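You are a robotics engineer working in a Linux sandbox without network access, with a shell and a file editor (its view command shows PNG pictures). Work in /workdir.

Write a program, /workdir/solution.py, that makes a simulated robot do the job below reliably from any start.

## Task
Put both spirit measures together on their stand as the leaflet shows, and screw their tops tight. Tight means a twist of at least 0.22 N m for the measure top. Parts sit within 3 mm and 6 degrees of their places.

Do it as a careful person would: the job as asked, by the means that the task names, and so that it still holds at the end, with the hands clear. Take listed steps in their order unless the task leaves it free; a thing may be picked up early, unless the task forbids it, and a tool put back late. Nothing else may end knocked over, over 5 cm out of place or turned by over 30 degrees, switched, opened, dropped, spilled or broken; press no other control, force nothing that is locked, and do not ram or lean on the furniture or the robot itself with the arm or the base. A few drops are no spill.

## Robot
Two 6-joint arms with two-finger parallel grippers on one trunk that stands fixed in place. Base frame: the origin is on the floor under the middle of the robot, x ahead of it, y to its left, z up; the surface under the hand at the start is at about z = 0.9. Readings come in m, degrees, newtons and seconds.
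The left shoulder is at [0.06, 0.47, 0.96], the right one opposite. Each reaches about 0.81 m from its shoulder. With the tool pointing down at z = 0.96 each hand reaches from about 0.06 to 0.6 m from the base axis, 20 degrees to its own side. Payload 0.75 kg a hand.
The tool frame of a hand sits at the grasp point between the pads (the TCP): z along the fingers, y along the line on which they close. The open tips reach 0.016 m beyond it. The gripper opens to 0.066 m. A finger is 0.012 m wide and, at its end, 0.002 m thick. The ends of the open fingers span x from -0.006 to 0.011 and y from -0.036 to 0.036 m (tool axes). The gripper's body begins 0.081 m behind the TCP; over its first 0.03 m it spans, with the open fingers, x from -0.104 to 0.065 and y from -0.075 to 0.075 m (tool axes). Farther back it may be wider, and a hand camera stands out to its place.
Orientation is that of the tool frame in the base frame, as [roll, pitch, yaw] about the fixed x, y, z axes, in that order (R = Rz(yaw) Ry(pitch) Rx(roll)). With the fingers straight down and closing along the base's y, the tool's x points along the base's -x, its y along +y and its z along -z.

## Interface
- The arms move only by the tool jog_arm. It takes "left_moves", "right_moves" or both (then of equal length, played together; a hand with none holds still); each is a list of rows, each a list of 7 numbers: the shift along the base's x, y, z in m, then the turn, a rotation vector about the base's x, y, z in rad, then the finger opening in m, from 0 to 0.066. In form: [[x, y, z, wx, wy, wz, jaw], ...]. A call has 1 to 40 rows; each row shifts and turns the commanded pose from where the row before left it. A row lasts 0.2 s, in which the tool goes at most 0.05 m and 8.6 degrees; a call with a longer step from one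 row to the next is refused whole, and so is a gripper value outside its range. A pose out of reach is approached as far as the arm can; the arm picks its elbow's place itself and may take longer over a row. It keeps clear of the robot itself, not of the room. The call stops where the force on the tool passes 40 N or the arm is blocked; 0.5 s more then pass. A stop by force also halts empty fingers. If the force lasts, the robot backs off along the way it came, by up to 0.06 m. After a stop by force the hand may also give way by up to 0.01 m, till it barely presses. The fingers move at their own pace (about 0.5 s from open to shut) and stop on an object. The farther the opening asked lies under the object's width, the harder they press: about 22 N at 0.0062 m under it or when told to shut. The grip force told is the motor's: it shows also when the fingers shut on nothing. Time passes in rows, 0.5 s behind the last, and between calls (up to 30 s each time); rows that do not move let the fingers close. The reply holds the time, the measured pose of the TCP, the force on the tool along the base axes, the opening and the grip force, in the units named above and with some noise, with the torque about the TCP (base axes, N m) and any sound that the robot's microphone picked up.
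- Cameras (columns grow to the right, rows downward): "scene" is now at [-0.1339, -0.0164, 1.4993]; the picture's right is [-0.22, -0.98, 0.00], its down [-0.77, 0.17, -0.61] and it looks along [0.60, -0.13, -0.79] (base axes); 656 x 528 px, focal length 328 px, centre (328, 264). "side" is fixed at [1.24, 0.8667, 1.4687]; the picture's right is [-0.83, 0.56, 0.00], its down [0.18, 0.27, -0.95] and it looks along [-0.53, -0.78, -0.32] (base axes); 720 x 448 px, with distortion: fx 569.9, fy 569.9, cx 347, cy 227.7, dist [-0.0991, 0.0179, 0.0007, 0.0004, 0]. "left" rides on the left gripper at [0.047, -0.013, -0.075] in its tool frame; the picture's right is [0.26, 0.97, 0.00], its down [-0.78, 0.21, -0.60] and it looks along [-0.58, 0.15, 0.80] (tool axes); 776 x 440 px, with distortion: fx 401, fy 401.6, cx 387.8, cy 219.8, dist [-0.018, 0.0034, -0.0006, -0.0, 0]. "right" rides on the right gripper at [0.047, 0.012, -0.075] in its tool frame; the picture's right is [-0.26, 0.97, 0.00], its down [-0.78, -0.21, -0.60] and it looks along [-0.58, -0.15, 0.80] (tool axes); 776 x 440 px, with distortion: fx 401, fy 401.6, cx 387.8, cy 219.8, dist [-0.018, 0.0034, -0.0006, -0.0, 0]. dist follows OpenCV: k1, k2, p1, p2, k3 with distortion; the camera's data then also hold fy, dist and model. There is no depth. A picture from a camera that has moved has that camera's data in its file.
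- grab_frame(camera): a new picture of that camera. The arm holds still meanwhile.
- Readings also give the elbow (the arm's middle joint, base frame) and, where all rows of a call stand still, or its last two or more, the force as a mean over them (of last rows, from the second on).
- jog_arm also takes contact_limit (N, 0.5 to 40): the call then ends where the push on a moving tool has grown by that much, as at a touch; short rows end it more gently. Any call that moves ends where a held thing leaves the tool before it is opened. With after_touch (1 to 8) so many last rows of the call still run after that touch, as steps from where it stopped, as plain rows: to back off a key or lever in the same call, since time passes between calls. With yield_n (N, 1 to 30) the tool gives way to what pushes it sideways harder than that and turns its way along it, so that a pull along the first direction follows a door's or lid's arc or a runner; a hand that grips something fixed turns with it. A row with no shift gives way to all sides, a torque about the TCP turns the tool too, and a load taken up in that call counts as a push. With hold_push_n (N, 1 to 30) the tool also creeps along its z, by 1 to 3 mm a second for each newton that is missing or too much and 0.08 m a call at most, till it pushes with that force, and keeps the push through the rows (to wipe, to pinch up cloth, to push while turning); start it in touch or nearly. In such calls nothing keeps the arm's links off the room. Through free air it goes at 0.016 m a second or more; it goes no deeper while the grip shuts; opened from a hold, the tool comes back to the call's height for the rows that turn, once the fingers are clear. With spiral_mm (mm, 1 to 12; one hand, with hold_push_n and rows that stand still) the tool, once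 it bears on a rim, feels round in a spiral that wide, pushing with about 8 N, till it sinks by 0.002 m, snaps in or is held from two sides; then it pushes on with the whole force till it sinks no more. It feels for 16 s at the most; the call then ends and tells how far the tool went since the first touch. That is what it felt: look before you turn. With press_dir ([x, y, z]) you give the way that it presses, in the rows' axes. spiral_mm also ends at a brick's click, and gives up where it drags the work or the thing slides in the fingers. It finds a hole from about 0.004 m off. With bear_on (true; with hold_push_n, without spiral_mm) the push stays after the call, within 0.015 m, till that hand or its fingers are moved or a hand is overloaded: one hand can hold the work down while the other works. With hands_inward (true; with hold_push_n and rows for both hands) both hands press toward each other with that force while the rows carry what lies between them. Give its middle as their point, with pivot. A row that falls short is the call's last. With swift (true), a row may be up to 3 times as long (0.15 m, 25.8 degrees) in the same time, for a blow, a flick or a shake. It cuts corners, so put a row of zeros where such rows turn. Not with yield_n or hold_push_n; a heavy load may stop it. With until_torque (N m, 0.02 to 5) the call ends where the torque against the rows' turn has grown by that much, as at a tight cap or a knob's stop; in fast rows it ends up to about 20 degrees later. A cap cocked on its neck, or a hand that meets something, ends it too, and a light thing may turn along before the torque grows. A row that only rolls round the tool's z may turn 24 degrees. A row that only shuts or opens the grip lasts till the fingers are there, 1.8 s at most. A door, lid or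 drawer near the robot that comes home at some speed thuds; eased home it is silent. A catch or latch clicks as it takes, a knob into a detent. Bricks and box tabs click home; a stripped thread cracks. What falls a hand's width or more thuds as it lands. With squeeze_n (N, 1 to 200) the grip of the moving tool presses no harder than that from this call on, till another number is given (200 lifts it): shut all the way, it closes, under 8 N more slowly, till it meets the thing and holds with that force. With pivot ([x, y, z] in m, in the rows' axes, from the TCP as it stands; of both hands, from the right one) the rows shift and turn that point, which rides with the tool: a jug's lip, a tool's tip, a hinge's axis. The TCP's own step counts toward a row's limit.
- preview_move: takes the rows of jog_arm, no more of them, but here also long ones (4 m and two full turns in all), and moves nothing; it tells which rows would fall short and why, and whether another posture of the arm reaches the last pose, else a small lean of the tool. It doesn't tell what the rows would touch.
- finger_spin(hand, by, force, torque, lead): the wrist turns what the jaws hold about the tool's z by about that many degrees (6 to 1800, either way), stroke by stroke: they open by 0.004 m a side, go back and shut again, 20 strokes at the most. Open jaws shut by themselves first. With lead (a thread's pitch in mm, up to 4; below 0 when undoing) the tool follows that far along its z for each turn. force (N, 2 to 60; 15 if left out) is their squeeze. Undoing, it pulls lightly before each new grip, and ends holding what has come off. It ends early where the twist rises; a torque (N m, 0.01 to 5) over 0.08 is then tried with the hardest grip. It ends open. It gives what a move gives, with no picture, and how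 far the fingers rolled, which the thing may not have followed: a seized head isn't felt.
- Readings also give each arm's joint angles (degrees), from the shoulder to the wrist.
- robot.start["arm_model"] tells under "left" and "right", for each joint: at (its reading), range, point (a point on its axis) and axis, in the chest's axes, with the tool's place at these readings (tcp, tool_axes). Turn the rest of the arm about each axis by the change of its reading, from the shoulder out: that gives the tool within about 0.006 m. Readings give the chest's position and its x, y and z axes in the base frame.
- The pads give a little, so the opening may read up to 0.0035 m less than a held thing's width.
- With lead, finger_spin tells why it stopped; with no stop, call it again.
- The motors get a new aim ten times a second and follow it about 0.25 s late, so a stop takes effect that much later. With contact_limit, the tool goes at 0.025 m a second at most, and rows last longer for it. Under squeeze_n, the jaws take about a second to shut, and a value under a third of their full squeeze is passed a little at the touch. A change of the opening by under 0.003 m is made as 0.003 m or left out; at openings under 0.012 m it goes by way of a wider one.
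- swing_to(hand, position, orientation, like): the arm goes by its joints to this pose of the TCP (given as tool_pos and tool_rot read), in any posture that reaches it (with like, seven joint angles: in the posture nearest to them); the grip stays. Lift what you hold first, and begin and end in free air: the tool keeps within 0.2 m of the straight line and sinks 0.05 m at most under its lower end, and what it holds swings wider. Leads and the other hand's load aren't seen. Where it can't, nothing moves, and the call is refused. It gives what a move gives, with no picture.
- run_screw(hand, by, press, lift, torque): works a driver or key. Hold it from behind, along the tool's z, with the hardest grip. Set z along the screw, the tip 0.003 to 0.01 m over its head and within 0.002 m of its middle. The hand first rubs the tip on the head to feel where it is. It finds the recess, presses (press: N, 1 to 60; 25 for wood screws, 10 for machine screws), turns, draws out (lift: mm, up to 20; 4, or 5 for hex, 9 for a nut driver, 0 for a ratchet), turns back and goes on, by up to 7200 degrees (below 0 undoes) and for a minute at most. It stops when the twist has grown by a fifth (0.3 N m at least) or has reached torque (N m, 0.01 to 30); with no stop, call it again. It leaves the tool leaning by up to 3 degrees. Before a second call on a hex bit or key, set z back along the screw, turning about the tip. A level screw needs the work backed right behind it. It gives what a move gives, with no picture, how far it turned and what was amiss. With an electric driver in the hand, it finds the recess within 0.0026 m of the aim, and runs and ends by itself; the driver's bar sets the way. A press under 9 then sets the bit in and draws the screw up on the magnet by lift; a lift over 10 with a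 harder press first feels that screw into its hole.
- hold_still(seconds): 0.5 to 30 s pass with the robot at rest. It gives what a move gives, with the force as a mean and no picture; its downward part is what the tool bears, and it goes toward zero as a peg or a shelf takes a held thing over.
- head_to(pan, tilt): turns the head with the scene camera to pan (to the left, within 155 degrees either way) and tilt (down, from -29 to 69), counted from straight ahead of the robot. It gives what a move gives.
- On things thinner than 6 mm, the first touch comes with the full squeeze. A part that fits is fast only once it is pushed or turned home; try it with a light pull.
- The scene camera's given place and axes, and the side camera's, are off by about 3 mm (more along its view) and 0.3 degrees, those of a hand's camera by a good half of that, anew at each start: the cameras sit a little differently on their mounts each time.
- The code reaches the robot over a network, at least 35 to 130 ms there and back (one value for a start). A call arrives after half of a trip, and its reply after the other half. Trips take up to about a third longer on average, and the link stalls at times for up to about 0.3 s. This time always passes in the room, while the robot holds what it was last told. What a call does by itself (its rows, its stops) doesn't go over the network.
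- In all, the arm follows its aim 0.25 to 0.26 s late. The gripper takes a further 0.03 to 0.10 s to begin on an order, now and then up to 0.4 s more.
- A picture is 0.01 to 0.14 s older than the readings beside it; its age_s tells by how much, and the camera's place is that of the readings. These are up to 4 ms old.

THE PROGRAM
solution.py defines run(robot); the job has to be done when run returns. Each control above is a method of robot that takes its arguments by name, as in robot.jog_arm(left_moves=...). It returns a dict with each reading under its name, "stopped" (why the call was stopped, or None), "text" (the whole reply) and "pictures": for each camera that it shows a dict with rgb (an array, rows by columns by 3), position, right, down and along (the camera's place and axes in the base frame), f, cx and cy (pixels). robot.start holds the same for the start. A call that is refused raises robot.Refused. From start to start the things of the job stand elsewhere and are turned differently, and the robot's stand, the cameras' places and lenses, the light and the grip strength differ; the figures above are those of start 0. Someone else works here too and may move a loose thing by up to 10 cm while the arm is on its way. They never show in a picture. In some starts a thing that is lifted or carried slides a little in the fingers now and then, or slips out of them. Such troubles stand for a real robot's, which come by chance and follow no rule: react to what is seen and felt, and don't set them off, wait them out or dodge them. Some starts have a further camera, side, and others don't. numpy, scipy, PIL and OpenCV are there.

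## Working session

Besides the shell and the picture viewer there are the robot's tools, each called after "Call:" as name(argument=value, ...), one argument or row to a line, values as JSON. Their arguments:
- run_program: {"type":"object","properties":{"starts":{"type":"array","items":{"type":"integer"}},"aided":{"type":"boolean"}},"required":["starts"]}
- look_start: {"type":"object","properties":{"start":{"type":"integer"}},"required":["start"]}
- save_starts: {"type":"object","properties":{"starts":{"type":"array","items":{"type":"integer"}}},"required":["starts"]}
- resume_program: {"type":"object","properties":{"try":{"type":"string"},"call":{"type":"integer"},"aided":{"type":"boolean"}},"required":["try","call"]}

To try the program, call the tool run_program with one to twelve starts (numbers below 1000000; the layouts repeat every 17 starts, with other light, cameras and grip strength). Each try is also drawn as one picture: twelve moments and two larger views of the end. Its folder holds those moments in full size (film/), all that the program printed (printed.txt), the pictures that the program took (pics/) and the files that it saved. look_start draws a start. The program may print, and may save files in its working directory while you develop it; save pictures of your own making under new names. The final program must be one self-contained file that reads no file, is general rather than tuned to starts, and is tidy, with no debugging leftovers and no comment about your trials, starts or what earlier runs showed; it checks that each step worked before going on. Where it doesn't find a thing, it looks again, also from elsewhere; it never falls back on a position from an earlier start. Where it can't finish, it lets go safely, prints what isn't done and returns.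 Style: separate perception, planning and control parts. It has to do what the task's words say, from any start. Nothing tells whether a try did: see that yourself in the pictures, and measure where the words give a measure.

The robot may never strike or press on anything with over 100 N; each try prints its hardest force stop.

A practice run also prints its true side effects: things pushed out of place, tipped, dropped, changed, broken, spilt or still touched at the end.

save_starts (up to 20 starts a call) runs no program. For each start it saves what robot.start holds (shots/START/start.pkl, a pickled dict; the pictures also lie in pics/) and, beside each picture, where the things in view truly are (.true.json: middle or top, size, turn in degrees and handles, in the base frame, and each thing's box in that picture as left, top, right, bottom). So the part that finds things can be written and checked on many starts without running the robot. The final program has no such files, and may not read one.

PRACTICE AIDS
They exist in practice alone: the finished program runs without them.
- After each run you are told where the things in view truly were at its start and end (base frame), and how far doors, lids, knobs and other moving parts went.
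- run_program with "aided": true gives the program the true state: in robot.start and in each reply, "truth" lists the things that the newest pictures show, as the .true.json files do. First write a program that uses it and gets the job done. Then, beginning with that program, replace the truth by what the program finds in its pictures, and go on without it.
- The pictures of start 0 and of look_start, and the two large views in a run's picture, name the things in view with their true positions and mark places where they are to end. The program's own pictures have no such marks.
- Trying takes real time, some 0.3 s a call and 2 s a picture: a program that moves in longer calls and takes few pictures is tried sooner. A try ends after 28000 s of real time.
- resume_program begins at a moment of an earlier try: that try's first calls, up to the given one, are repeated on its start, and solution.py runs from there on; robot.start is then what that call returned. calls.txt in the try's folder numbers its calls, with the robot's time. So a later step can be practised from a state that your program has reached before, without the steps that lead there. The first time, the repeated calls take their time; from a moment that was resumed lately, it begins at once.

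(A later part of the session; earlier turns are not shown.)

```bash
cat /tmp/bash_jobs.1000/a10d912c3b8f/stdout | cut -c1-170; cat /tmp/bash_jobs.1000/a10d912c3b8f/stderr | tail -5
```

```text
102 measure top FALSE [ 453. -677.] d499 r0.95 w1.2 1.04/1.0@0.38 1.13/1.0@0.48
102 seal ring FALSE [ 453. -455.] d12 r0.90 w2.2 1.04/1.0@0.42 1.00/1.0@0.33 0.81/1.0@0.44
102 seal ring FALSE [ 461. -533.] d14 r0.88 w2.2 1.02/1.0@0.48 0.98/1.0@0.34 0.80/1.0@0.45
102 measure top FALSE [ 413. -279.] d124 r0.65 w1.6 0.74/1.0@0.43 0.65/1.0@0.32
102 seal ring FALSE [ 467. -521.] d12 r0.83 w2.1 0.61/1.0@0.48 0.98/1.0@0.34 0.96/1.0@0.45
102 short chamber FALSE [ 324. -321.] d563 r0.69 w0.8 0.78/1.0@0.39
102 measure top FALSE [ 306. -453.] d257 r0.57 w1.4 0.88/1.0@0.45 0.46/1.0@0.33
102 seal ring FALSE [ 465. -445.] d19 r0.84 w2.1 0.61/1.0@0.42 0.98/1.0@0.33 1.01/1.0@0.45
102 push bar FALSE [205. 748.] d608 r0.60 w0.8 0.67/1.0@0.39
102 spring FALSE [450. -35.] d16 r0.73 w2.5 0.87/0.8@0.36 1.02/1.0@0.38 0.71/0.5@0.35 0.90/1.0@0.36
103 tall chamber FALSE [ 430. -323.] d15 r0.87 w1.2 1.13/1.0@0.48 0.92/1.0@0.33
103 measure top FALSE [ 450. -512.] d199 r0.89 w1.6 0.90/1.0@0.32 1.05/1.0@0.42
103 seal ring FALSE [ 536. -454.] d19 r0.89 w1.4 1.02/1.0@0.37 0.91/1.0@0.50
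103 tall chamber FALSE [503. 220.] d552 r0.72 w3.7 0.80/1.0@0.35 0.81/1.0@0.41 0.91/1.0@0.46 0.71/1.0@0.34 0.72/0.7@0.45
103 seal ring FALSE [ 556. -373.] d43 r0.73 w0.6 0.87/1.0@0.52
103 measure top FALSE [ 529. -582.] d303 r0.71 w1.8 0.85/1.0@0.54 0.71/1.0@0.38 0.75/1.0@0.49
103 seal ring FALSE [ 559. -449.] d42 r0.72 w1.4 0.72/1.0@0.39 0.87/1.0@0.51
103 seal ring FALSE [ 538. -377.] d24 r0.74 w0.6 0.88/1.0@0.49
103 measure top FALSE [ 354. -435.] d86 r0.67 w1.5 0.77/1.0@0.46 0.67/1.0@0.36
103 short chamber FALSE [ 430. -323.] d535 r0.66 w1.5 0.73/1.0@0.48 0.69/1.0@0.34
103 spring FALSE [234. 669.] d370 r0.69 w0.9 0.80/1.0@0.34
103 push bar FALSE [555.  71.] d183 r0.56 w2.4 0.64/1.0@0.41 0.58/1.0@0.42 0.52/0.9@0.51 0.61/1.0@0.46
103 push bar FALSE [552. 120.] d227 r0.56 w3.1 0.56/1.0@0.40 0.54/1.0@0.42 0.57/1.0@0.50 0.69/1.0@0.42 0.53/1.0@0.47
103 push bar FALSE [554. 102.] d211 r0.57 w3.1 0.57/1.0@0.40 0.57/1.0@0.42 0.60/1.0@0.50 0.62/0.9@0.41 0.62/1.0@0.47
103 valve body FALSE [ 514. -370.] d189 r0.65 w1.2 0.68/0.8@0.38 0.85/1.0@0.49
104 plunger FALSE [435. 398.] d20 r0.57 w2.3 1.09/1.0@0.54 0.97/1.0@0.38 0.30/0.7@0.33 0.34/0.5@0.44
104 seal ring FALSE [ 382. -497.] d15 r0.81 w2.1 0.99/1.0@0.42 0.67/1.0@0.30 0.89/1.0@0.39
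104 seal ring FALSE [ 394. -414.] d7 r0.70 w1.4 0.52/1.0@0.49 0.93/1.0@0.37
104 plunger FALSE [433. 314.] d18 r0.93 w2.2 0.98/1.0@0.48 0.96/1.0@0.46 1.02/1.0@0.34
104 spring FALSE [287. 222.] d15 r0.89 w1.7 0.98/1.0@0.36 0.94/1.0@0.34
104 measure top FALSE [ 396. -563.] d240 r0.84 w1.7 0.90/1.0@0.31 0.92/1.0@0.41
104 seal ring FALSE [ 398. -426.] d20 r0.83 w1.3 0.87/1.0@0.50 0.93/1.0@0.37
104 measure top FALSE [ 296. -125.] d219 r0.69 w1.6 0.77/1.0@0.34 0.71/1.0@0.33
104 short chamber FALSE [ 457. -321.] d443 r0.63 w2.8 0.80/1.0@0.53 0.76/1.0@0.46 0.58/1.0@0.35 0.56/1.0@0.38
104 measure top FALSE [ 344. -222.] d131 r0.66 w2.4 0.66/1.0@0.39 0.67/1.0@0.34 0.73/1.0@0.36
104 seal ring FALSE [ 391. -488.] d12 r0.80 w2.0 0.99/1.0@0.42 0.68/1.0@0.30 0.87/1.0@0.39
104 spring FALSE [430. 308.] d179 r0.60 w2.1 0.68/0.8@0.48 0.75/0.9@0.45 0.63/1.0@0.33
104 tall chamber FALSE [ 462. -333.] d29 r0.60 w2.5 1.25/1.0@0.53 0.57/0.9@0.47 0.50/0.9@0.35 0.38/0.9@0.38
105 measure top FALSE [ 565. -101.] d380 r0.96 w3.4 0.94/1.0@0.41 0.95/1.0@0.33 1.06/1.0@0.39 1.09/1.0@0.40 0.97/1.0@0.32
105 seal ring FALSE [ 514. -398.] d7 r0.93 w1.2 1.05/1.0@0.49 1.03/1.0@0.35
105 seal ring FALSE [ 537. -326.] d6 r0.85 w1.7 0.99/1.0@0.41 0.85/1.0@0.31
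105 short chamber FALSE [ 598. -177.] d402 r0.77 w3.2 0.68/1.0@0.35 0.93/1.0@0.43 0.90/1.0@0.42 0.72/1.0@0.32
105 measure top FALSE [ 634. -444.] d145 r0.66 w1.5 0.71/1.0@0.35 0.71/1.0@0.46
105 short chamber FALSE [ 630. -176.] d411 r0.57 w3.6 0.56/0.0@0.51 0.66/1.0@0.37 0.76/1.0@0.45 0.79/1.0@0.45 0.59/1.0@0.33
105 measure top FALSE [ 432. -233.] d248 r0.69 w1.8 0.78/1.0@0.35 0.68/1.0@0.32
105 valve body FALSE [ 617. -447.] d23 r0.63 w2.1 0.50/0.5@0.41 0.65/1.0@0.34 1.00/1.0@0.45
105 measure top FALSE [ 550. -103.] d375 r0.96 w2.8 0.94/1.0@0.40 0.94/1.0@0.33 1.08/1.0@0.39 1.09/1.0@0.40
105 measure top FALSE [546. -90.] d388 r0.71 w2.6 0.93/1.0@0.40 0.95/1.0@0.46 0.47/0.5@0.32 1.08/1.0@0.39
106 measure top FALSE [ 359. -577.] d140 r0.82 w0.8 0.95/1.0@0.38
106 seal ring FALSE [ 484. -417.] d17 r0.85 w1.9 0.93/1.0@0.41 0.89/1.0@0.36 0.89/1.0@0.48
106 seal ring FALSE [ 504. -493.] d20 r0.86 w2.1 0.91/1.0@0.46 0.95/1.0@0.36 0.86/1.0@0.49
106 measure top FALSE [ 452. -179.] d396 r0.60 w2.9 0.68/1.0@0.47 0.60/1.0@0.33 0.58/0.7@0.44 0.75/1.0@0.32
106 valve body FALSE [ 349. -574.] d203 r0.60 w0.8 0.66/1.0@0.37
106 measure top FALSE [ 299. -383.] d275 r0.56 w1.6 0.52/1.0@0.40 0.63/1.0@0.35
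106 valve body FALSE [ 449. -166.] d17 r0.82 w3.0 0.62/1.0@0.45 0.93/1.0@0.33 0.84/1.0@0.43 0.99/1.0@0.32
106 valve body FALSE [289.   5.] d237 r0.56 w0.8 0.53/1.0@0.36 0.69/1.0@0.36
106 spring FALSE [278. 138.] d101 r0.57 w1.7 0.64/0.8@0.33 0.68/1.0@0.37
107 seal ring FALSE [ 440. -416.] d22 r0.87 w0.9 1.01/1.0@0.35
107 seal ring FALSE [ 415. -474.] d8 r0.78 w1.7 0.68/0.5@0.48 1.07/1.0@0.40 1.05/1.0@0.37
107 seal ring FALSE [ 418. -486.] d20 r0.82 w1.3 1.04/1.0@0.49 0.82/1.0@0.37
107 short chamber FALSE [ 330. -380.] d522 r0.69 w1.6 0.84/1.0@0.38 0.64/1.0@0.34
107 measure top FALSE [ 518. -496.] d285 r0.70 w2.3 0.76/1.0@0.44 0.70/1.0@0.33 0.73/1.0@0.44
107 measure top FALSE [ 449. -332.] d123 r0.70 w2.2 0.73/1.0@0.42 0.75/1.0@0.42 0.73/1.0@0.32
107 valve body FALSE [ 518. -500.] d21 r0.97 w2.3 1.01/1.0@0.44 1.06/1.0@0.33 1.01/1.0@0.44
107 measure top FALSE [ 290. -613.] d443 r0.56 w0.9 0.98/0.6@0.32
108 seal ring FALSE [ 410. -425.] d8 r0.97 w2.1 1.07/1.0@0.39 0.96/1.0@0.32 1.08/1.0@0.42
108 seal ring FALSE [ 415. -358.] d9 r0.92 w1.4 1.01/1.0@0.51 1.02/1.0@0.35
108 measure top FALSE [ 312. -409.] d103 r0.81 w0.7 0.96/1.0@0.43
108 short chamber FALSE [282. -60.] d316 r0.67 w2.3 0.78/1.0@0.40 0.60/1.0@0.30 0.77/1.0@0.35
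108 valve body T [ 328. -300.] d4 r0.71 w2.0 1.01/1.0@0.43 0.69/1.0@0.38 0.56/1.0@0.40
108 measure top FALSE [ 465. -539.] d116 r0.67 w2.1 0.76/1.0@0.48 0.70/1.0@0.35 0.64/1.0@0.46
108 measure top FALSE [ 334. -308.] d196 r0.59 w2.0 0.74/1.0@0.44 0.68/1.0@0.39 0.45/1.0@0.41
108 short chamber FALSE [292. -67.] d323 r0.57 w2.2 0.59/1.0@0.41 0.70/1.0@0.31 0.44/1.0@0.35
108 seal ring FALSE [ 411. -440.] d16 r0.84 w2.1 1.04/1.0@0.39 0.96/1.0@0.32 0.69/1.0@0.42
108 measure top FALSE [ 460. -528.] d108 r0.67 w2.1 0.78/1.0@0.48 0.70/1.0@0.35 0.65/1.0@0.46
108 tall chamber FALSE [293. 254.] d311 r0.57 w1.7 0.63/1.0@0.34 0.56/1.0@0.35
108 measure top FALSE [ 325. -300.] d205 r0.57 w2.0 0.71/1.0@0.43 0.70/1.0@0.39 0.39/1.0@0.41
108 spring FALSE [414. -33.] d235 r0.66 w0.3 1.01/0.9@0.32
109 seal ring FALSE [ 491. -514.] d10 r0.92 w2.1 0.95/1.0@0.48 1.03/1.0@0.35 0.94/1.0@0.47
109 tall chamber FALSE [405. 361.] d924 r0.56 w0.9 0.60/1.0@0.33
109 seal ring FALSE [ 484. -445.] d14 r0.92 w2.2 1.01/1.0@0.42 0.99/1.0@0.35 0.92/1.0@0.46
109 measure top FALSE [ 310. -171.] d181 r0.86 w1.4 0.99/1.0@0.33 0.91/1.0@0.34
109 valve body T [ 409. -218.] d6 r0.63 w2.2 0.80/1.0@0.40 0.63/1.0@0.39 0.56/1.0@0.40
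109 measure top FALSE [ 395. -426.] d131 r0.70 w1.3 0.88/1.0@0.48 0.69/1.0@0.38
109 measure top FALSE [ 414. -224.] d81 r0.69 w2.6 0.76/1.0@0.41 0.72/1.0@0.40 0.76/1.0@0.41 0.61/1.0@0.30
109 plunger FALSE [453. 187.] d84 r0.71 w2.3 0.80/1.0@0.42 0.81/1.0@0.31 0.63/1.0@0.47
109 short chamber FALSE [ 292. -561.] d921 r0.64 w0.9 0.70/1.0@0.33
109 short chamber FALSE [ 308. -566.] d924 r0.61 w0.9 0.67/1.0@0.34
109 tall chamber FALSE [385. 342.] d903 r0.55 w0.8 0.61/1.0@0.32
110 seal ring FALSE [ 459. -468.] d12 r1.01 w2.4 1.10/1.0@0.41 1.04/1.0@0.32 1.08/1.0@0.42
110 seal ring FALSE [ 436. -538.] d6 r0.89 w1.7 1.04/1.0@0.31 0.86/1.0@0.41
110 measure top FALSE [ 351. -438.] d157 r0.88 w1.4 1.04/1.0@0.45 0.92/1.0@0.35
110 seal ring FALSE [ 450. -537.] d18 r0.96 w1.7 1.00/1.0@0.31 1.09/1.0@0.41
110 measure top FALSE [ 447. -285.] d142 r0.74 w2.3 0.74/1.0@0.43 0.81/1.0@0.43 0.77/1.0@0.31
110 short chamber FALSE [ 474. -614.] d924 r0.73 w1.5 0.79/1.0@0.35 0.79/1.0@0.45
110 measure top FALSE [ 286. -597.] d310 r0.68 w0.9 0.76/1.0@0.33
110 short chamber T [317. 296.] d5 r0.64 w1.3 0.70/1.0@0.35 0.64/1.0@0.39
110 push bar FALSE [ 585. -145.] d289 r0.57 w3.4 0.51/0.9@0.48 0.71/1.0@0.40 0.58/0.8@0.45 0.64/1.0@0.52 0.62/1.0@0.39
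110 push bar FALSE [ 599. -143.] d300 r0.56 w3.3 0.49/0.9@0.49 0.70/1.0@0.41 0.55/0.8@0.46 0.65/1.0@0.53 0.58/1.0@0.39
111 cork collar T [ 406. -171.] d14 r0.70 w2.6 0.93/1.0@0.46 1.06/1.0@0.39 1.00/1.0@0.39 0.88/0.1@0.41
111 measure top FALSE [ 388. -475.] d271 r0.92 w1.2 1.06/0.9@0.52 1.05/1.0@0.40
111 seal ring FALSE [ 470. -426.] d20 r0.92 w1.6 1.01/1.0@0.42 0.98/1.0@0.35
111 seal ring FALSE [ 478. -503.] d21 r0.67 w2.1 1.00/1.0@0.47 0.98/1.0@0.34 0.63/0.1@0.47
111 cork collar FALSE [ 458. -602.] d15 r0.85 w1.5 0.94/1.0@0.35 0.90/1.0@0.47
111 measure top FALSE [ 302. -426.] d212 r0.66 w1.5 0.86/1.0@0.44 0.58/1.0@0.35
111 short chamber FALSE [ 328. -142.] d345 r0.72 w1.7 0.70/1.0@0.34 0.85/1.0@0.36
111 seal ring FALSE [ 472. -414.] d22 r0.91 w1.6 1.01/1.0@0.41 0.98/1.0@0.35
111 measure top FALSE [ 377. -381.] d178 r0.62 w0.8 0.69/1.0@0.35
111 seal ring FALSE [ 480. -491.] d22 r0.90 w2.1 1.00/1.0@0.47 0.98/1.0@0.35 0.91/1.0@0.47
111 plunger T [443. -16.] d14 r0.33 w3.6 0.19/0.9@0.37 0.37/1.0@0.36 0.18/0.8@0.38 0.37/1.0@0.35 0.53/1.0@0.38
111 valve body FALSE [ 370. -471.] d97 r0.57 w1.3 0.67/1.0@0.51 0.56/1.0@0.39
112 cork collar FALSE [ 305. -273.] d16 r1.00 w2.2 1.05/1.0@0.42 1.05/1.0@0.38 1.09/1.0@0.42
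112 seal ring FALSE [ 442. -517.] d16 r0.73 w2.1 1.05/1.0@0.47 1.04/1.0@0.35 0.69/0.2@0.47
112 plunger T [280.   2.] d10 r0.72 w3.5 0.97/1.0@0.32 0.98/1.0@0.38 0.96/0.1@0.30 1.03/1.0@0.38
112 measure top FALSE [ 340. -515.] d77 r0.86 w0.8 1.01/1.0@0.38
112 seal ring FALSE [ 474. -435.] d15 r0.65 w1.3 0.81/1.0@0.37 0.78/0.7@0.50
112 seal ring FALSE [ 497. -433.] d38 r0.72 w1.3 0.73/1.0@0.38 0.86/1.0@0.51
112 seal ring FALSE [ 467. -506.] d36 r0.67 w1.5 0.62/1.0@0.36 0.83/1.0@0.48
112 measure top FALSE [ 441. -306.] d178 r0.70 w1.8 0.84/1.0@0.48 0.75/1.0@0.36 0.53/1.0@0.39
112 short chamber FALSE [ 443. -367.] d557 r0.68 w1.4 0.78/1.0@0.51 0.70/1.0@0.37
112 measure top FALSE [ 385. -205.] d243 r0.64 w2.2 0.75/1.0@0.42 0.79/1.0@0.42 0.51/1.0@0.30
112 tall chamber FALSE [459. 188.] d550 r0.56 w2.9 0.54/1.0@0.36 0.78/1.0@0.48 0.43/1.0@0.35 0.63/1.0@0.46
112 measure top FALSE [ 440. -291.] d190 r0.74 w1.5 0.84/1.0@0.48 0.76/1.0@0.35
113 seal ring FALSE [ 520. -462.] d6 r0.94 w2.3 1.07/1.0@0.43 1.01/1.0@0.33 0.92/1.0@0.45
113 tall chamber FALSE [421. 175.] d536 r0.63 w1.8 0.63/1.0@0.35 0.49/1.0@0.36 1.03/1.0@0.39
113 seal ring FALSE [ 502. -542.] d14 r0.68 w1.6 0.63/1.0@0.33 0.85/1.0@0.43
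113 measure top FALSE [ 388. -193.] d79 r0.92 w1.7 0.94/1.0@0.34 1.06/1.0@0.35
113 plunger T [320.  29.] d4 r0.40 w0.0 
113 seal ring FALSE [ 536. -452.] d21 r0.74 w2.3 0.62/0.9@0.43 0.75/1.0@0.34 1.04/1.0@0.45
113 measure top FALSE [ 394. -297.] d120 r0.63 w1.5 0.74/1.0@0.40 0.59/1.0@0.40
113 seal ring FALSE [ 515. -528.] d20 r0.58 w2.0 0.67/0.1@0.47 0.66/1.0@0.33 0.89/1.0@0.44
113 short chamber FALSE [ 475. -359.] d531 r0.72 w1.5 0.83/1.0@0.47 0.73/1.0@0.35
113 seal ring FALSE [ 502. -528.] d7 r0.78 w2.1 0.66/0.1@0.47 0.98/1.0@0.32 1.05/1.0@0.43
113 measure top FALSE [ 425. -595.] d395 r0.62 w1.2 0.65/1.0@0.31 0.66/1.0@0.39
113 push bar FALSE [ 616. -132.] d312 r0.56 w3.4 0.55/0.8@0.48 0.66/1.0@0.40 0.63/0.8@0.45 0.60/1.0@0.52 0.61/1.0@0.39
120 cork collar FALSE [ 397. -222.] d18 r0.98 w3.0 1.02/1.0@0.41 1.01/1.0@0.40 1.02/1.0@0.29 1.06/1.0@0.47
120 measure top FALSE [ 453. -509.] d199 r0.85 w1.6 0.84/1.0@0.32 1.02/1.0@0.42
120 seal ring FALSE [ 531. -378.] d18 r0.71 w1.5 0.72/0.0@0.54 0.98/1.0@0.37 0.96/1.0@0.49
120 seal ring FALSE [ 546. -453.] d29 r0.87 w1.4 0.99/1.0@0.38 0.92/1.0@0.50
120 short chamber FALSE [ 422. -319.] d533 r0.67 w1.4 0.85/1.0@0.48 0.65/1.0@0.33
120 measure top FALSE [ 525. -579.] d298 r0.63 w1.4 0.64/1.0@0.38 0.71/1.0@0.49
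120 seal ring FALSE [ 552. -371.] d40 r0.75 w0.6 0.90/1.0@0.52
120 spring FALSE [232. 666.] d367 r0.67 w0.9 0.75/1.0@0.35
120 tall chamber FALSE [501. 217.] d549 r0.60 w3.6 0.61/1.0@0.35 0.60/1.0@0.41 0.70/1.0@0.47 0.62/1.0@0.34 0.69/0.8@0.45
120 measure top FALSE [ 547. -570.] d306 r0.55 w1.4 0.45/1.0@0.38 0.75/1.0@0.50
121 seal ring FALSE [ 380. -490.] d8 r0.99 w2.1 1.08/1.0@0.42 1.06/1.0@0.30 1.03/1.0@0.40
121 measure top FALSE [ 393. -563.] d240 r0.94 w1.7 0.96/1.0@0.32 1.09/1.0@0.41
121 seal ring FALSE [ 395. -424.] d18 r0.92 w1.4 1.06/1.0@0.50 0.98/1.0@0.37
121 plunger FALSE [434. 397.] d20 r0.63 w2.0 1.04/1.0@0.54 0.94/1.0@0.38 0.25/0.7@0.33 0.39/0.9@0.44
121 plunger FALSE [428. 309.] d15 r0.85 w2.2 0.89/1.0@0.48 0.94/1.0@0.45 0.89/1.0@0.34
121 short chamber FALSE [ 454. -315.] d437 r0.73 w2.8 0.74/1.0@0.52 0.91/1.0@0.47 0.69/1.0@0.35 0.73/1.0@0.38
121 measure top FALSE [ 341. -222.] d129 r0.72 w2.5 0.67/1.0@0.39 0.76/1.0@0.35 0.84/1.0@0.37
121 measure top FALSE [ 298. -123.] d221 r0.71 w2.1 0.75/1.0@0.34 0.66/1.0@0.32 0.81/1.0@0.34
121 plunger T [411. 398.] d5 r0.62 w0.8 0.69/1.0@0.37
121 short chamber FALSE [ 466. -325.] d450 r0.59 w2.8 0.72/1.0@0.53 0.90/1.0@0.47 0.70/0.9@0.36 0.25/1.0@0.38
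121 tall chamber FALSE [378. 109.] d421 r0.56 w2.1 0.73/1.0@0.35 0.54/1.0@0.39 0.50/1.0@0.36
121 tall chamber FALSE [ 460. -333.] d28 r0.75 w2.6 1.22/1.0@0.53 1.22/1.0@0.47 0.69/1.0@0.35 0.27/0.2@0.38
122 measure top FALSE [559. -99.] d381 r0.99 w2.8 1.00/1.0@0.33 1.12/1.0@0.39 1.03/1.0@0.41 1.02/1.0@0.32
122 seal ring FALSE [ 517. -406.] d13 r0.62 w1.3 1.03/1.0@0.35 0.50/0.0@0.39
122 short chamber FALSE [ 594. -174.] d399 r0.81 w3.2 0.70/1.0@0.36 0.96/1.0@0.43 0.92/1.0@0.43 0.81/1.0@0.32
122 seal ring FALSE [ 538. -327.] d7 r0.81 w1.6 1.07/1.0@0.42 0.71/1.0@0.32
122 plunger T [421. -76.] d5 r0.67 w2.7 0.89/1.0@0.38 1.07/0.3@0.31 1.04/0.9@0.33
122 tall chamber FALSE [ 600. -192.] d18 r0.63 w2.9 0.17/0.0@0.37 0.70/1.0@0.43 1.19/1.0@0.43 0.59/1.0@0.32
122 short chamber FALSE [ 627. -175.] d409 r0.61 w3.6 0.56/0.0@0.50 0.72/0.8@0.38 0.90/1.0@0.45 0.88/1.0@0.45 0.70/1.0@0.34
122 measure top FALSE [ 429. -231.] d251 r0.71 w1.7 0.80/1.0@0.36 0.72/1.0@0.33
122 short chamber FALSE [ 626. -189.] d421 r0.61 w3.6 0.56/0.0@0.51 0.71/0.8@0.38 0.88/1.0@0.45 0.89/1.0@0.45 0.71/1.0@0.34
122 tall chamber FALSE [499. 219.] d405 r0.55 w2.1 0.58/1.0@0.34 0.48/1.0@0.36 0.75/1.0@0.46
122 measure top FALSE [ 644. -437.] d157 r0.71 w1.7 0.93/1.0@0.54 0.72/1.0@0.36 0.74/1.0@0.47
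122 spring FALSE [420. -77.] d152 r0.61 w2.5 0.65/0.7@0.38 0.74/0.9@0.31 0.73/1.0@0.33
122 valve body FALSE [ 618. -427.] d20 r0.61 w1.5 0.65/1.0@0.35 0.64/1.0@0.45
122 spring FALSE [516. 104.] d40 r0.59 w1.0 0.98/1.0@0.29 0.59/1.0@0.32 0.00/1.0@0.39
123 valve body FALSE [ 453. -178.] d15 r0.91 w2.8 1.05/1.0@0.46 0.99/1.0@0.33 0.82/1.0@0.43 0.97/1.0@0.32
123 seal ring FALSE [ 484. -419.] d17 r0.89 w1.9 1.03/1.0@0.41 0.96/1.0@0.35 0.86/1.0@0.47
123 seal ring FALSE [ 496. -491.] d12 r0.91 w2.1 0.95/1.0@0.46 1.02/1.0@0.35 0.93/1.0@0.48
123 measure top FALSE [ 364. -571.] d135 r0.81 w0.8 0.95/1.0@0.38
123 short chamber FALSE [ 372. -146.] d446 r0.65 w2.4 0.61/1.0@0.36 0.59/1.0@0.35 0.82/1.0@0.37
123 measure top FALSE [ 303. -385.] d271 r0.63 w1.6 0.78/1.0@0.40 0.58/1.0@0.35
123 measure top FALSE [ 458. -186.] d389 r0.61 w2.8 0.73/1.0@0.47 0.58/1.0@0.33 0.69/0.7@0.44 0.70/1.0@0.32
123 tall chamber FALSE [398. 306.] d458 r0.57 w2.1 0.69/1.0@0.43 0.65/1.0@0.42 0.57/0.8@0.31
123 short chamber FALSE [ 378. -158.] d457 r0.67 w2.2 0.61/1.0@0.36 0.66/1.0@0.36 0.82/1.0@0.38
123 measure top T [ 502. -562.] d11 r0.59 w2.0 1.03/1.0@0.52 0.44/1.0@0.36 0.45/1.0@0.49
124 seal ring FALSE [ 440. -415.] d21 r0.85 w0.8 0.99/1.0@0.36
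124 seal ring FALSE [ 418. -483.] d17 r0.90 w1.3 0.89/1.0@0.49 1.06/1.0@0.37
124 measure top FALSE [ 293. -614.] d442 r0.84 w0.9 0.95/1.0@0.32
124 spring T [424. 216.] d7 r0.71 w2.0 0.51/0.4@0.38 1.03/1.0@0.39 0.90/1.0@0.45
124 measure top FALSE [ 520. -496.] d286 r0.68 w2.3 0.75/1.0@0.44 0.70/1.0@0.33 0.68/1.0@0.44
124 measure top FALSE [ 447. -334.] d125 r0.67 w2.2 0.73/1.0@0.42 0.67/1.0@0.42 0.70/1.0@0.32
124 plunger FALSE [345. -60.] d322 r0.61 w0.9 0.72/0.9@0.34
124 tall chamber FALSE [ 368. -408.] d54 r0.56 w0.6 0.62/1.0@0.41
124 push bar FALSE [ 649. -167.] d287 r0.55 w2.5 0.46/1.0@0.49 0.68/0.7@0.47 0.64/1.0@0.54 0.66/1.0@0.41
124 valve body FALSE [ 504. -497.] d23 r0.98 w2.3 1.05/1.0@0.43 1.04/1.0@0.33 1.05/1.0@0.44
125 plunger T [354. -71.] d6 r0.44 w1.8 1.08/0.6@0.34 0.87/0.3@0.33
125 valve body T [ 330. -299.] d5 r0.62 w2.0 0.75/1.0@0.42 0.69/1.0@0.38 0.51/1.0@0.40
125 seal ring FALSE [ 409. -435.] d12 r0.87 w2.0 0.97/1.0@0.39 0.95/1.0@0.32 0.87/1.0@0.42
125 measure top FALSE [ 314. -409.] d102 r0.86 w1.3 0.95/1.0@0.42 0.93/1.0@0.35
125 seal ring FALSE [ 424. -364.] d19 r0.66 w1.4 0.86/1.0@0.51 0.60/1.0@0.35
125 seal ring FALSE [ 413. -423.] d11 r0.86 w2.0 0.98/1.0@0.39 0.92/1.0@0.32 0.85/1.0@0.42
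125 short chamber FALSE [282. -61.] d318 r0.57 w1.8 0.56/1.0@0.30 0.64/1.0@0.34
125 measure top FALSE [ 336. -303.] d200 r0.60 w1.9 0.66/1.0@0.43 0.77/1.0@0.39 0.48/1.0@0.41
125 spring FALSE [452. 305.] d118 r0.64 w2.9 0.79/1.0@0.46 0.70/1.0@0.34 0.61/0.8@0.38 0.72/1.0@0.50
125 measure top FALSE [ 466. -538.] d117 r0.62 w2.2 0.66/1.0@0.48 0.65/1.0@0.34 0.62/1.0@0.46
125 spring FALSE [443. 295.] d108 r0.59 w3.3 0.57/1.0@0.34 0.80/1.0@0.46 0.56/1.0@0.34 0.49/0.8@0.38 0.76/1.0@0.49
126 seal ring FALSE [ 482. -443.] d10 r0.94 w2.2 1.03/1.0@0.42 1.01/1.0@0.34 0.96/1.0@0.46
126 seal ring FALSE [ 490. -512.] d8 r0.94 w2.2 1.01/1.0@0.47 1.01/1.0@0.34 0.97/1.0@0.46
126 valve body T [ 408. -218.] d5 r0.70 w2.3 0.76/1.0@0.40 0.78/1.0@0.38 0.65/1.0@0.40
126 measure top FALSE [ 308. -170.] d183 r0.83 w0.9 0.95/1.0@0.33
126 measure top FALSE [ 395. -426.] d130 r0.60 w0.8 0.66/1.0@0.37
126 short chamber FALSE [ 292. -559.] d919 r0.67 w0.9 0.75/1.0@0.33
126 measure top FALSE [ 419. -220.] d83 r0.69 w2.7 0.68/1.0@0.41 0.70/1.0@0.39 0.76/1.0@0.41 0.76/1.0@0.30
126 short chamber FALSE [ 307. -563.] d922 r0.58 w0.9 0.64/1.0@0.34
126 valve body FALSE [ 430. -290.] d77 r0.56 w2.3 0.65/1.0@0.44 0.63/1.0@0.43 0.47/1.0@0.32
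126 spring FALSE [391. 240.] d76 r0.56 w1.5 0.60/1.0@0.40 0.68/0.9@0.39
127 seal ring FALSE [ 456. -468.] d10 r0.98 w2.4 1.09/1.0@0.42 1.02/1.0@0.31 1.03/1.0@0.42
127 tall chamber T [ 468. -611.] d4 r0.66 w1.4 0.96/1.0@0.34 1.04/0.4@0.45
127 seal ring FALSE [ 440. -537.] d8 r0.92 w1.7 0.96/1.0@0.31 1.04/1.0@0.41
127 measure top FALSE [ 350. -441.] d159 r0.86 w1.5 1.02/1.0@0.45 0.87/1.0@0.35
127 short chamber FALSE [ 469. -612.] d921 r0.69 w1.5 0.72/1.0@0.34 0.75/1.0@0.45
127 measure top FALSE [ 285. -597.] d309 r0.65 w0.9 0.72/1.0@0.33
127 measure top FALSE [ 442. -292.] d137 r0.68 w2.3 0.72/1.0@0.43 0.72/1.0@0.43 0.70/1.0@0.32
127 short chamber T [316. 295.] d4 r0.65 w1.3 0.70/1.0@0.36 0.69/1.0@0.38
128 seal ring FALSE [ 469. -425.] d19 r0.79 w2.0 1.06/1.0@0.42 1.03/1.0@0.35 0.63/0.0@0.47
128 seal ring FALSE [ 477. -503.] d21 r0.72 w2.1 1.04/1.0@0.47 1.00/1.0@0.34 0.70/0.2@0.47
128 measure top FALSE [ 388. -478.] d273 r0.89 w1.2 0.89/1.0@0.52 1.05/1.0@0.40
128 valve body FALSE [ 299. -417.] d17 r0.88 w1.6 1.01/1.0@0.44 0.92/1.0@0.35
128 cork collar FALSE [ 467. -605.] d24 r0.81 w1.5 0.96/0.9@0.35 0.88/1.0@0.47
128 short chamber FALSE [ 330. -142.] d345 r0.70 w2.2 0.78/1.0@0.34 0.66/1.0@0.34 0.80/1.0@0.36
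128 measure top FALSE [ 302. -427.] d212 r0.66 w1.5 0.82/1.0@0.44 0.60/1.0@0.35
128 tall chamber FALSE [342. 204.] d347 r0.58 w2.3 0.59/1.0@0.35 0.72/1.0@0.37 0.48/1.0@0.37
128 measure top FALSE [ 377. -381.] d178 r0.63 w0.8 0.70/1.0@0.35
128 plunger FALSE [405. 310.] d56 r0.63 w2.8 0.77/0.8@0.44 0.77/0.9@0.44 0.80/0.8@0.33 0.69/0.9@0.46
128 push bar T [ 433. -163.] d9 r0.04 w2.3 0.40/0.0@0.46 0.55/0.0@0.44 0.47/0.0@0.32
129 cork collar FALSE [ 306. -274.] d16 r0.99 w2.2 1.03/1.0@0.42 1.04/1.0@0.38 1.09/1.0@0.42
129 measure top FALSE [ 340. -517.] d79 r0.87 w0.8 1.02/1.0@0.38
129 seal ring FALSE [ 445. -508.] d14 r0.70 w2.1 0.64/0.9@0.47 1.01/1.0@0.35 0.68/0.8@0.47
129 seal ring FALSE [ 466. -508.] d35 r0.63 w1.5 0.58/1.0@0.36 0.79/1.0@0.48
129 measure top FALSE [ 442. -307.] d178 r0.69 w1.8 0.80/1.0@0.49 0.74/1.0@0.36 0.57/1.0@0.39
129 tall chamber FALSE [460. 187.] d549 r0.57 w2.9 0.49/1.0@0.36 0.77/1.0@0.47 0.48/1.0@0.35 0.68/1.0@0.46
129 measure top FALSE [ 386. -206.] d243 r0.65 w2.4 0.68/1.0@0.41 0.74/1.0@0.42 0.63/1.0@0.31
129 short chamber FALSE [ 442. -366.] d556 r0.69 w1.4 0.77/1.0@0.51 0.72/1.0@0.37
129 plunger FALSE [454.  86.] d82 r0.64 w4.5 0.78/0.8@0.36 0.78/0.9@0.39 0.67/1.0@0.47 0.72/1.0@0.35 0.74/0.7@0.40 0.69/0.9@0.40
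129 spring FALSE [195. 634.] d406 r0.66 w0.9 0.74/1.0@0.33
129 seal ring FALSE [ 479. -436.] d20 r0.79 w1.4 0.87/1.0@0.37 0.84/1.0@0.50
129 tall chamber FALSE [ 458. -349.] d29 r0.62 w1.3 0.41/1.0@0.51 0.88/1.0@0.37
129 measure top FALSE [ 431. -317.] d164 r0.70 w1.5 0.79/1.0@0.48 0.73/1.0@0.36
129 spring FALSE [454. 102.] d20 r0.71 w3.7 0.78/1.0@0.36 0.95/1.0@0.39 0.23/0.3@0.47 1.06/1.0@0.40 0.68/1.0@0.40
129 measure top FALSE [ 481. -432.] d158 r0.66 w1.4 0.71/1.0@0.37 0.78/0.9@0.49
130 push bar T [302. -60.] d2 r0.40 w0.0 
130 measure top FALSE [ 388. -193.] d80 r0.86 w1.7 0.87/1.0@0.34 0.99/1.0@0.36
130 seal ring FALSE [ 520. -462.] d6 r0.92 w2.3 1.00/1.0@0.43 1.00/1.0@0.33 0.91/1.0@0.45
130 seal ring FALSE [ 501. -542.] d14 r0.86 w2.0 1.01/1.0@0.48 0.89/1.0@0.32 0.90/1.0@0.43
130 tall chamber FALSE [417. 173.] d534 r0.65 w1.9 0.84/1.0@0.35 0.59/1.0@0.37 0.67/1.0@0.39
130 seal ring FALSE [ 513. -528.] d18 r0.65 w2.1 0.66/0.7@0.47 0.67/1.0@0.33 0.83/1.0@0.44
130 seal ring FALSE [ 532. -454.] d17 r0.88 w2.3 0.93/1.0@0.43 0.99/1.0@0.34 0.86/1.0@0.45
130 short chamber FALSE [ 476. -361.] d532 r0.66 w1.5 0.81/1.0@0.47 0.62/1.0@0.35
130 measure top FALSE [ 392. -300.] d124 r0.60 w1.5 0.69/1.0@0.40 0.58/1.0@0.40
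130 valve body T [ 383. -302.] d9 r0.59 w1.5 0.70/1.0@0.39 0.55/1.0@0.39
130 measure top FALSE [ 420. -594.] d395 r0.61 w1.3 0.63/1.0@0.31 0.66/1.0@0.38
130 measure top FALSE [ 449. -193.] d20 r0.64 w2.1 1.10/1.0@0.40 0.59/1.0@0.30 0.23/0.0@0.49
130 valve body FALSE [ 408. -576.] d20 r0.66 w0.8 0.74/1.0@0.37
131 spring FALSE [535. 315.] d15 r1.01 w2.7 0.93/1.0@0.38 1.15/1.0@0.51 1.04/1.0@0.38 1.22/1.0@0.52
131 measure top FALSE [ 394. -520.] d490 r0.95 w1.1 1.17/1.0@0.53 1.03/1.0@0.38
131 seal ring FALSE [ 508. -435.] d15 r0.84 w2.2 1.08/1.0@0.43 1.04/1.0@0.35 0.80/0.6@0.47
131 seal ring FALSE [ 482. -362.] d13 r0.89 w2.0 1.03/1.0@0.54 1.06/1.0@0.37 0.80/1.0@0.36
131 short chamber FALSE [411. -80.] d474 r0.77 w2.9 0.75/1.0@0.36 0.76/1.0@0.46 0.83/1.0@0.35 0.87/1.0@0.40
131 short chamber FALSE [421. -70.] d465 r0.58 w2.4 0.39/1.0@0.36 0.59/1.0@0.36 0.87/1.0@0.41
131 spring FALSE [422. 201.] d76 r0.62 w2.7 0.65/0.5@0.30 0.55/1.0@0.36 0.72/1.0@0.40 0.85/1.0@0.40
131 measure top FALSE [ 311. -327.] d289 r0.61 w1.4 0.76/1.0@0.37 0.47/1.0@0.36
131 seal ring FALSE [ 515. -423.] d24 r0.74 w2.2 0.61/1.0@0.43 0.71/1.0@0.36 1.06/1.0@0.48
131 seal ring FALSE [ 489. -348.] d24 r0.59 w1.6 0.72/0.7@0.37 0.73/1.0@0.37
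131 measure top FALSE [ 395. -349.] d324 r0.63 w0.9 0.69/1.0@0.33
131 spring FALSE [416. 212.] d72 r0.63 w2.3 0.55/0.9@0.35 0.71/0.9@0.40 0.86/1.0@0.40
131 spring FALSE [330. 110.] d84 r0.57 w3.4 0.58/0.9@0.34 0.65/1.0@0.32 0.63/0.9@0.33 0.61/1.0@0.43
131 plunger T [419. 194.] d15 r0.51 w3.3 0.26/1.0@0.30 0.41/1.0@0.35 0.76/1.0@0.40 0.74/1.0@0.40
131 measure top T [298. -45.] d7 r0.54 w2.2 0.27/1.0@0.36 0.38/1.0@0.29 0.99/1.0@0.35
Counter({108: 17, 122: 17, 123: 17, 102: 16, 124: 16, 125: 16, 130: 16, 104: 15, 105: 15, 106: 15, 107: 15, 109: 15, 110: 15, 111: 15, 112: 15, 121: 15, 126: 15, 127: 15,

real	12m0.008s
user	15m47.033s
sys	0m19.926s
```

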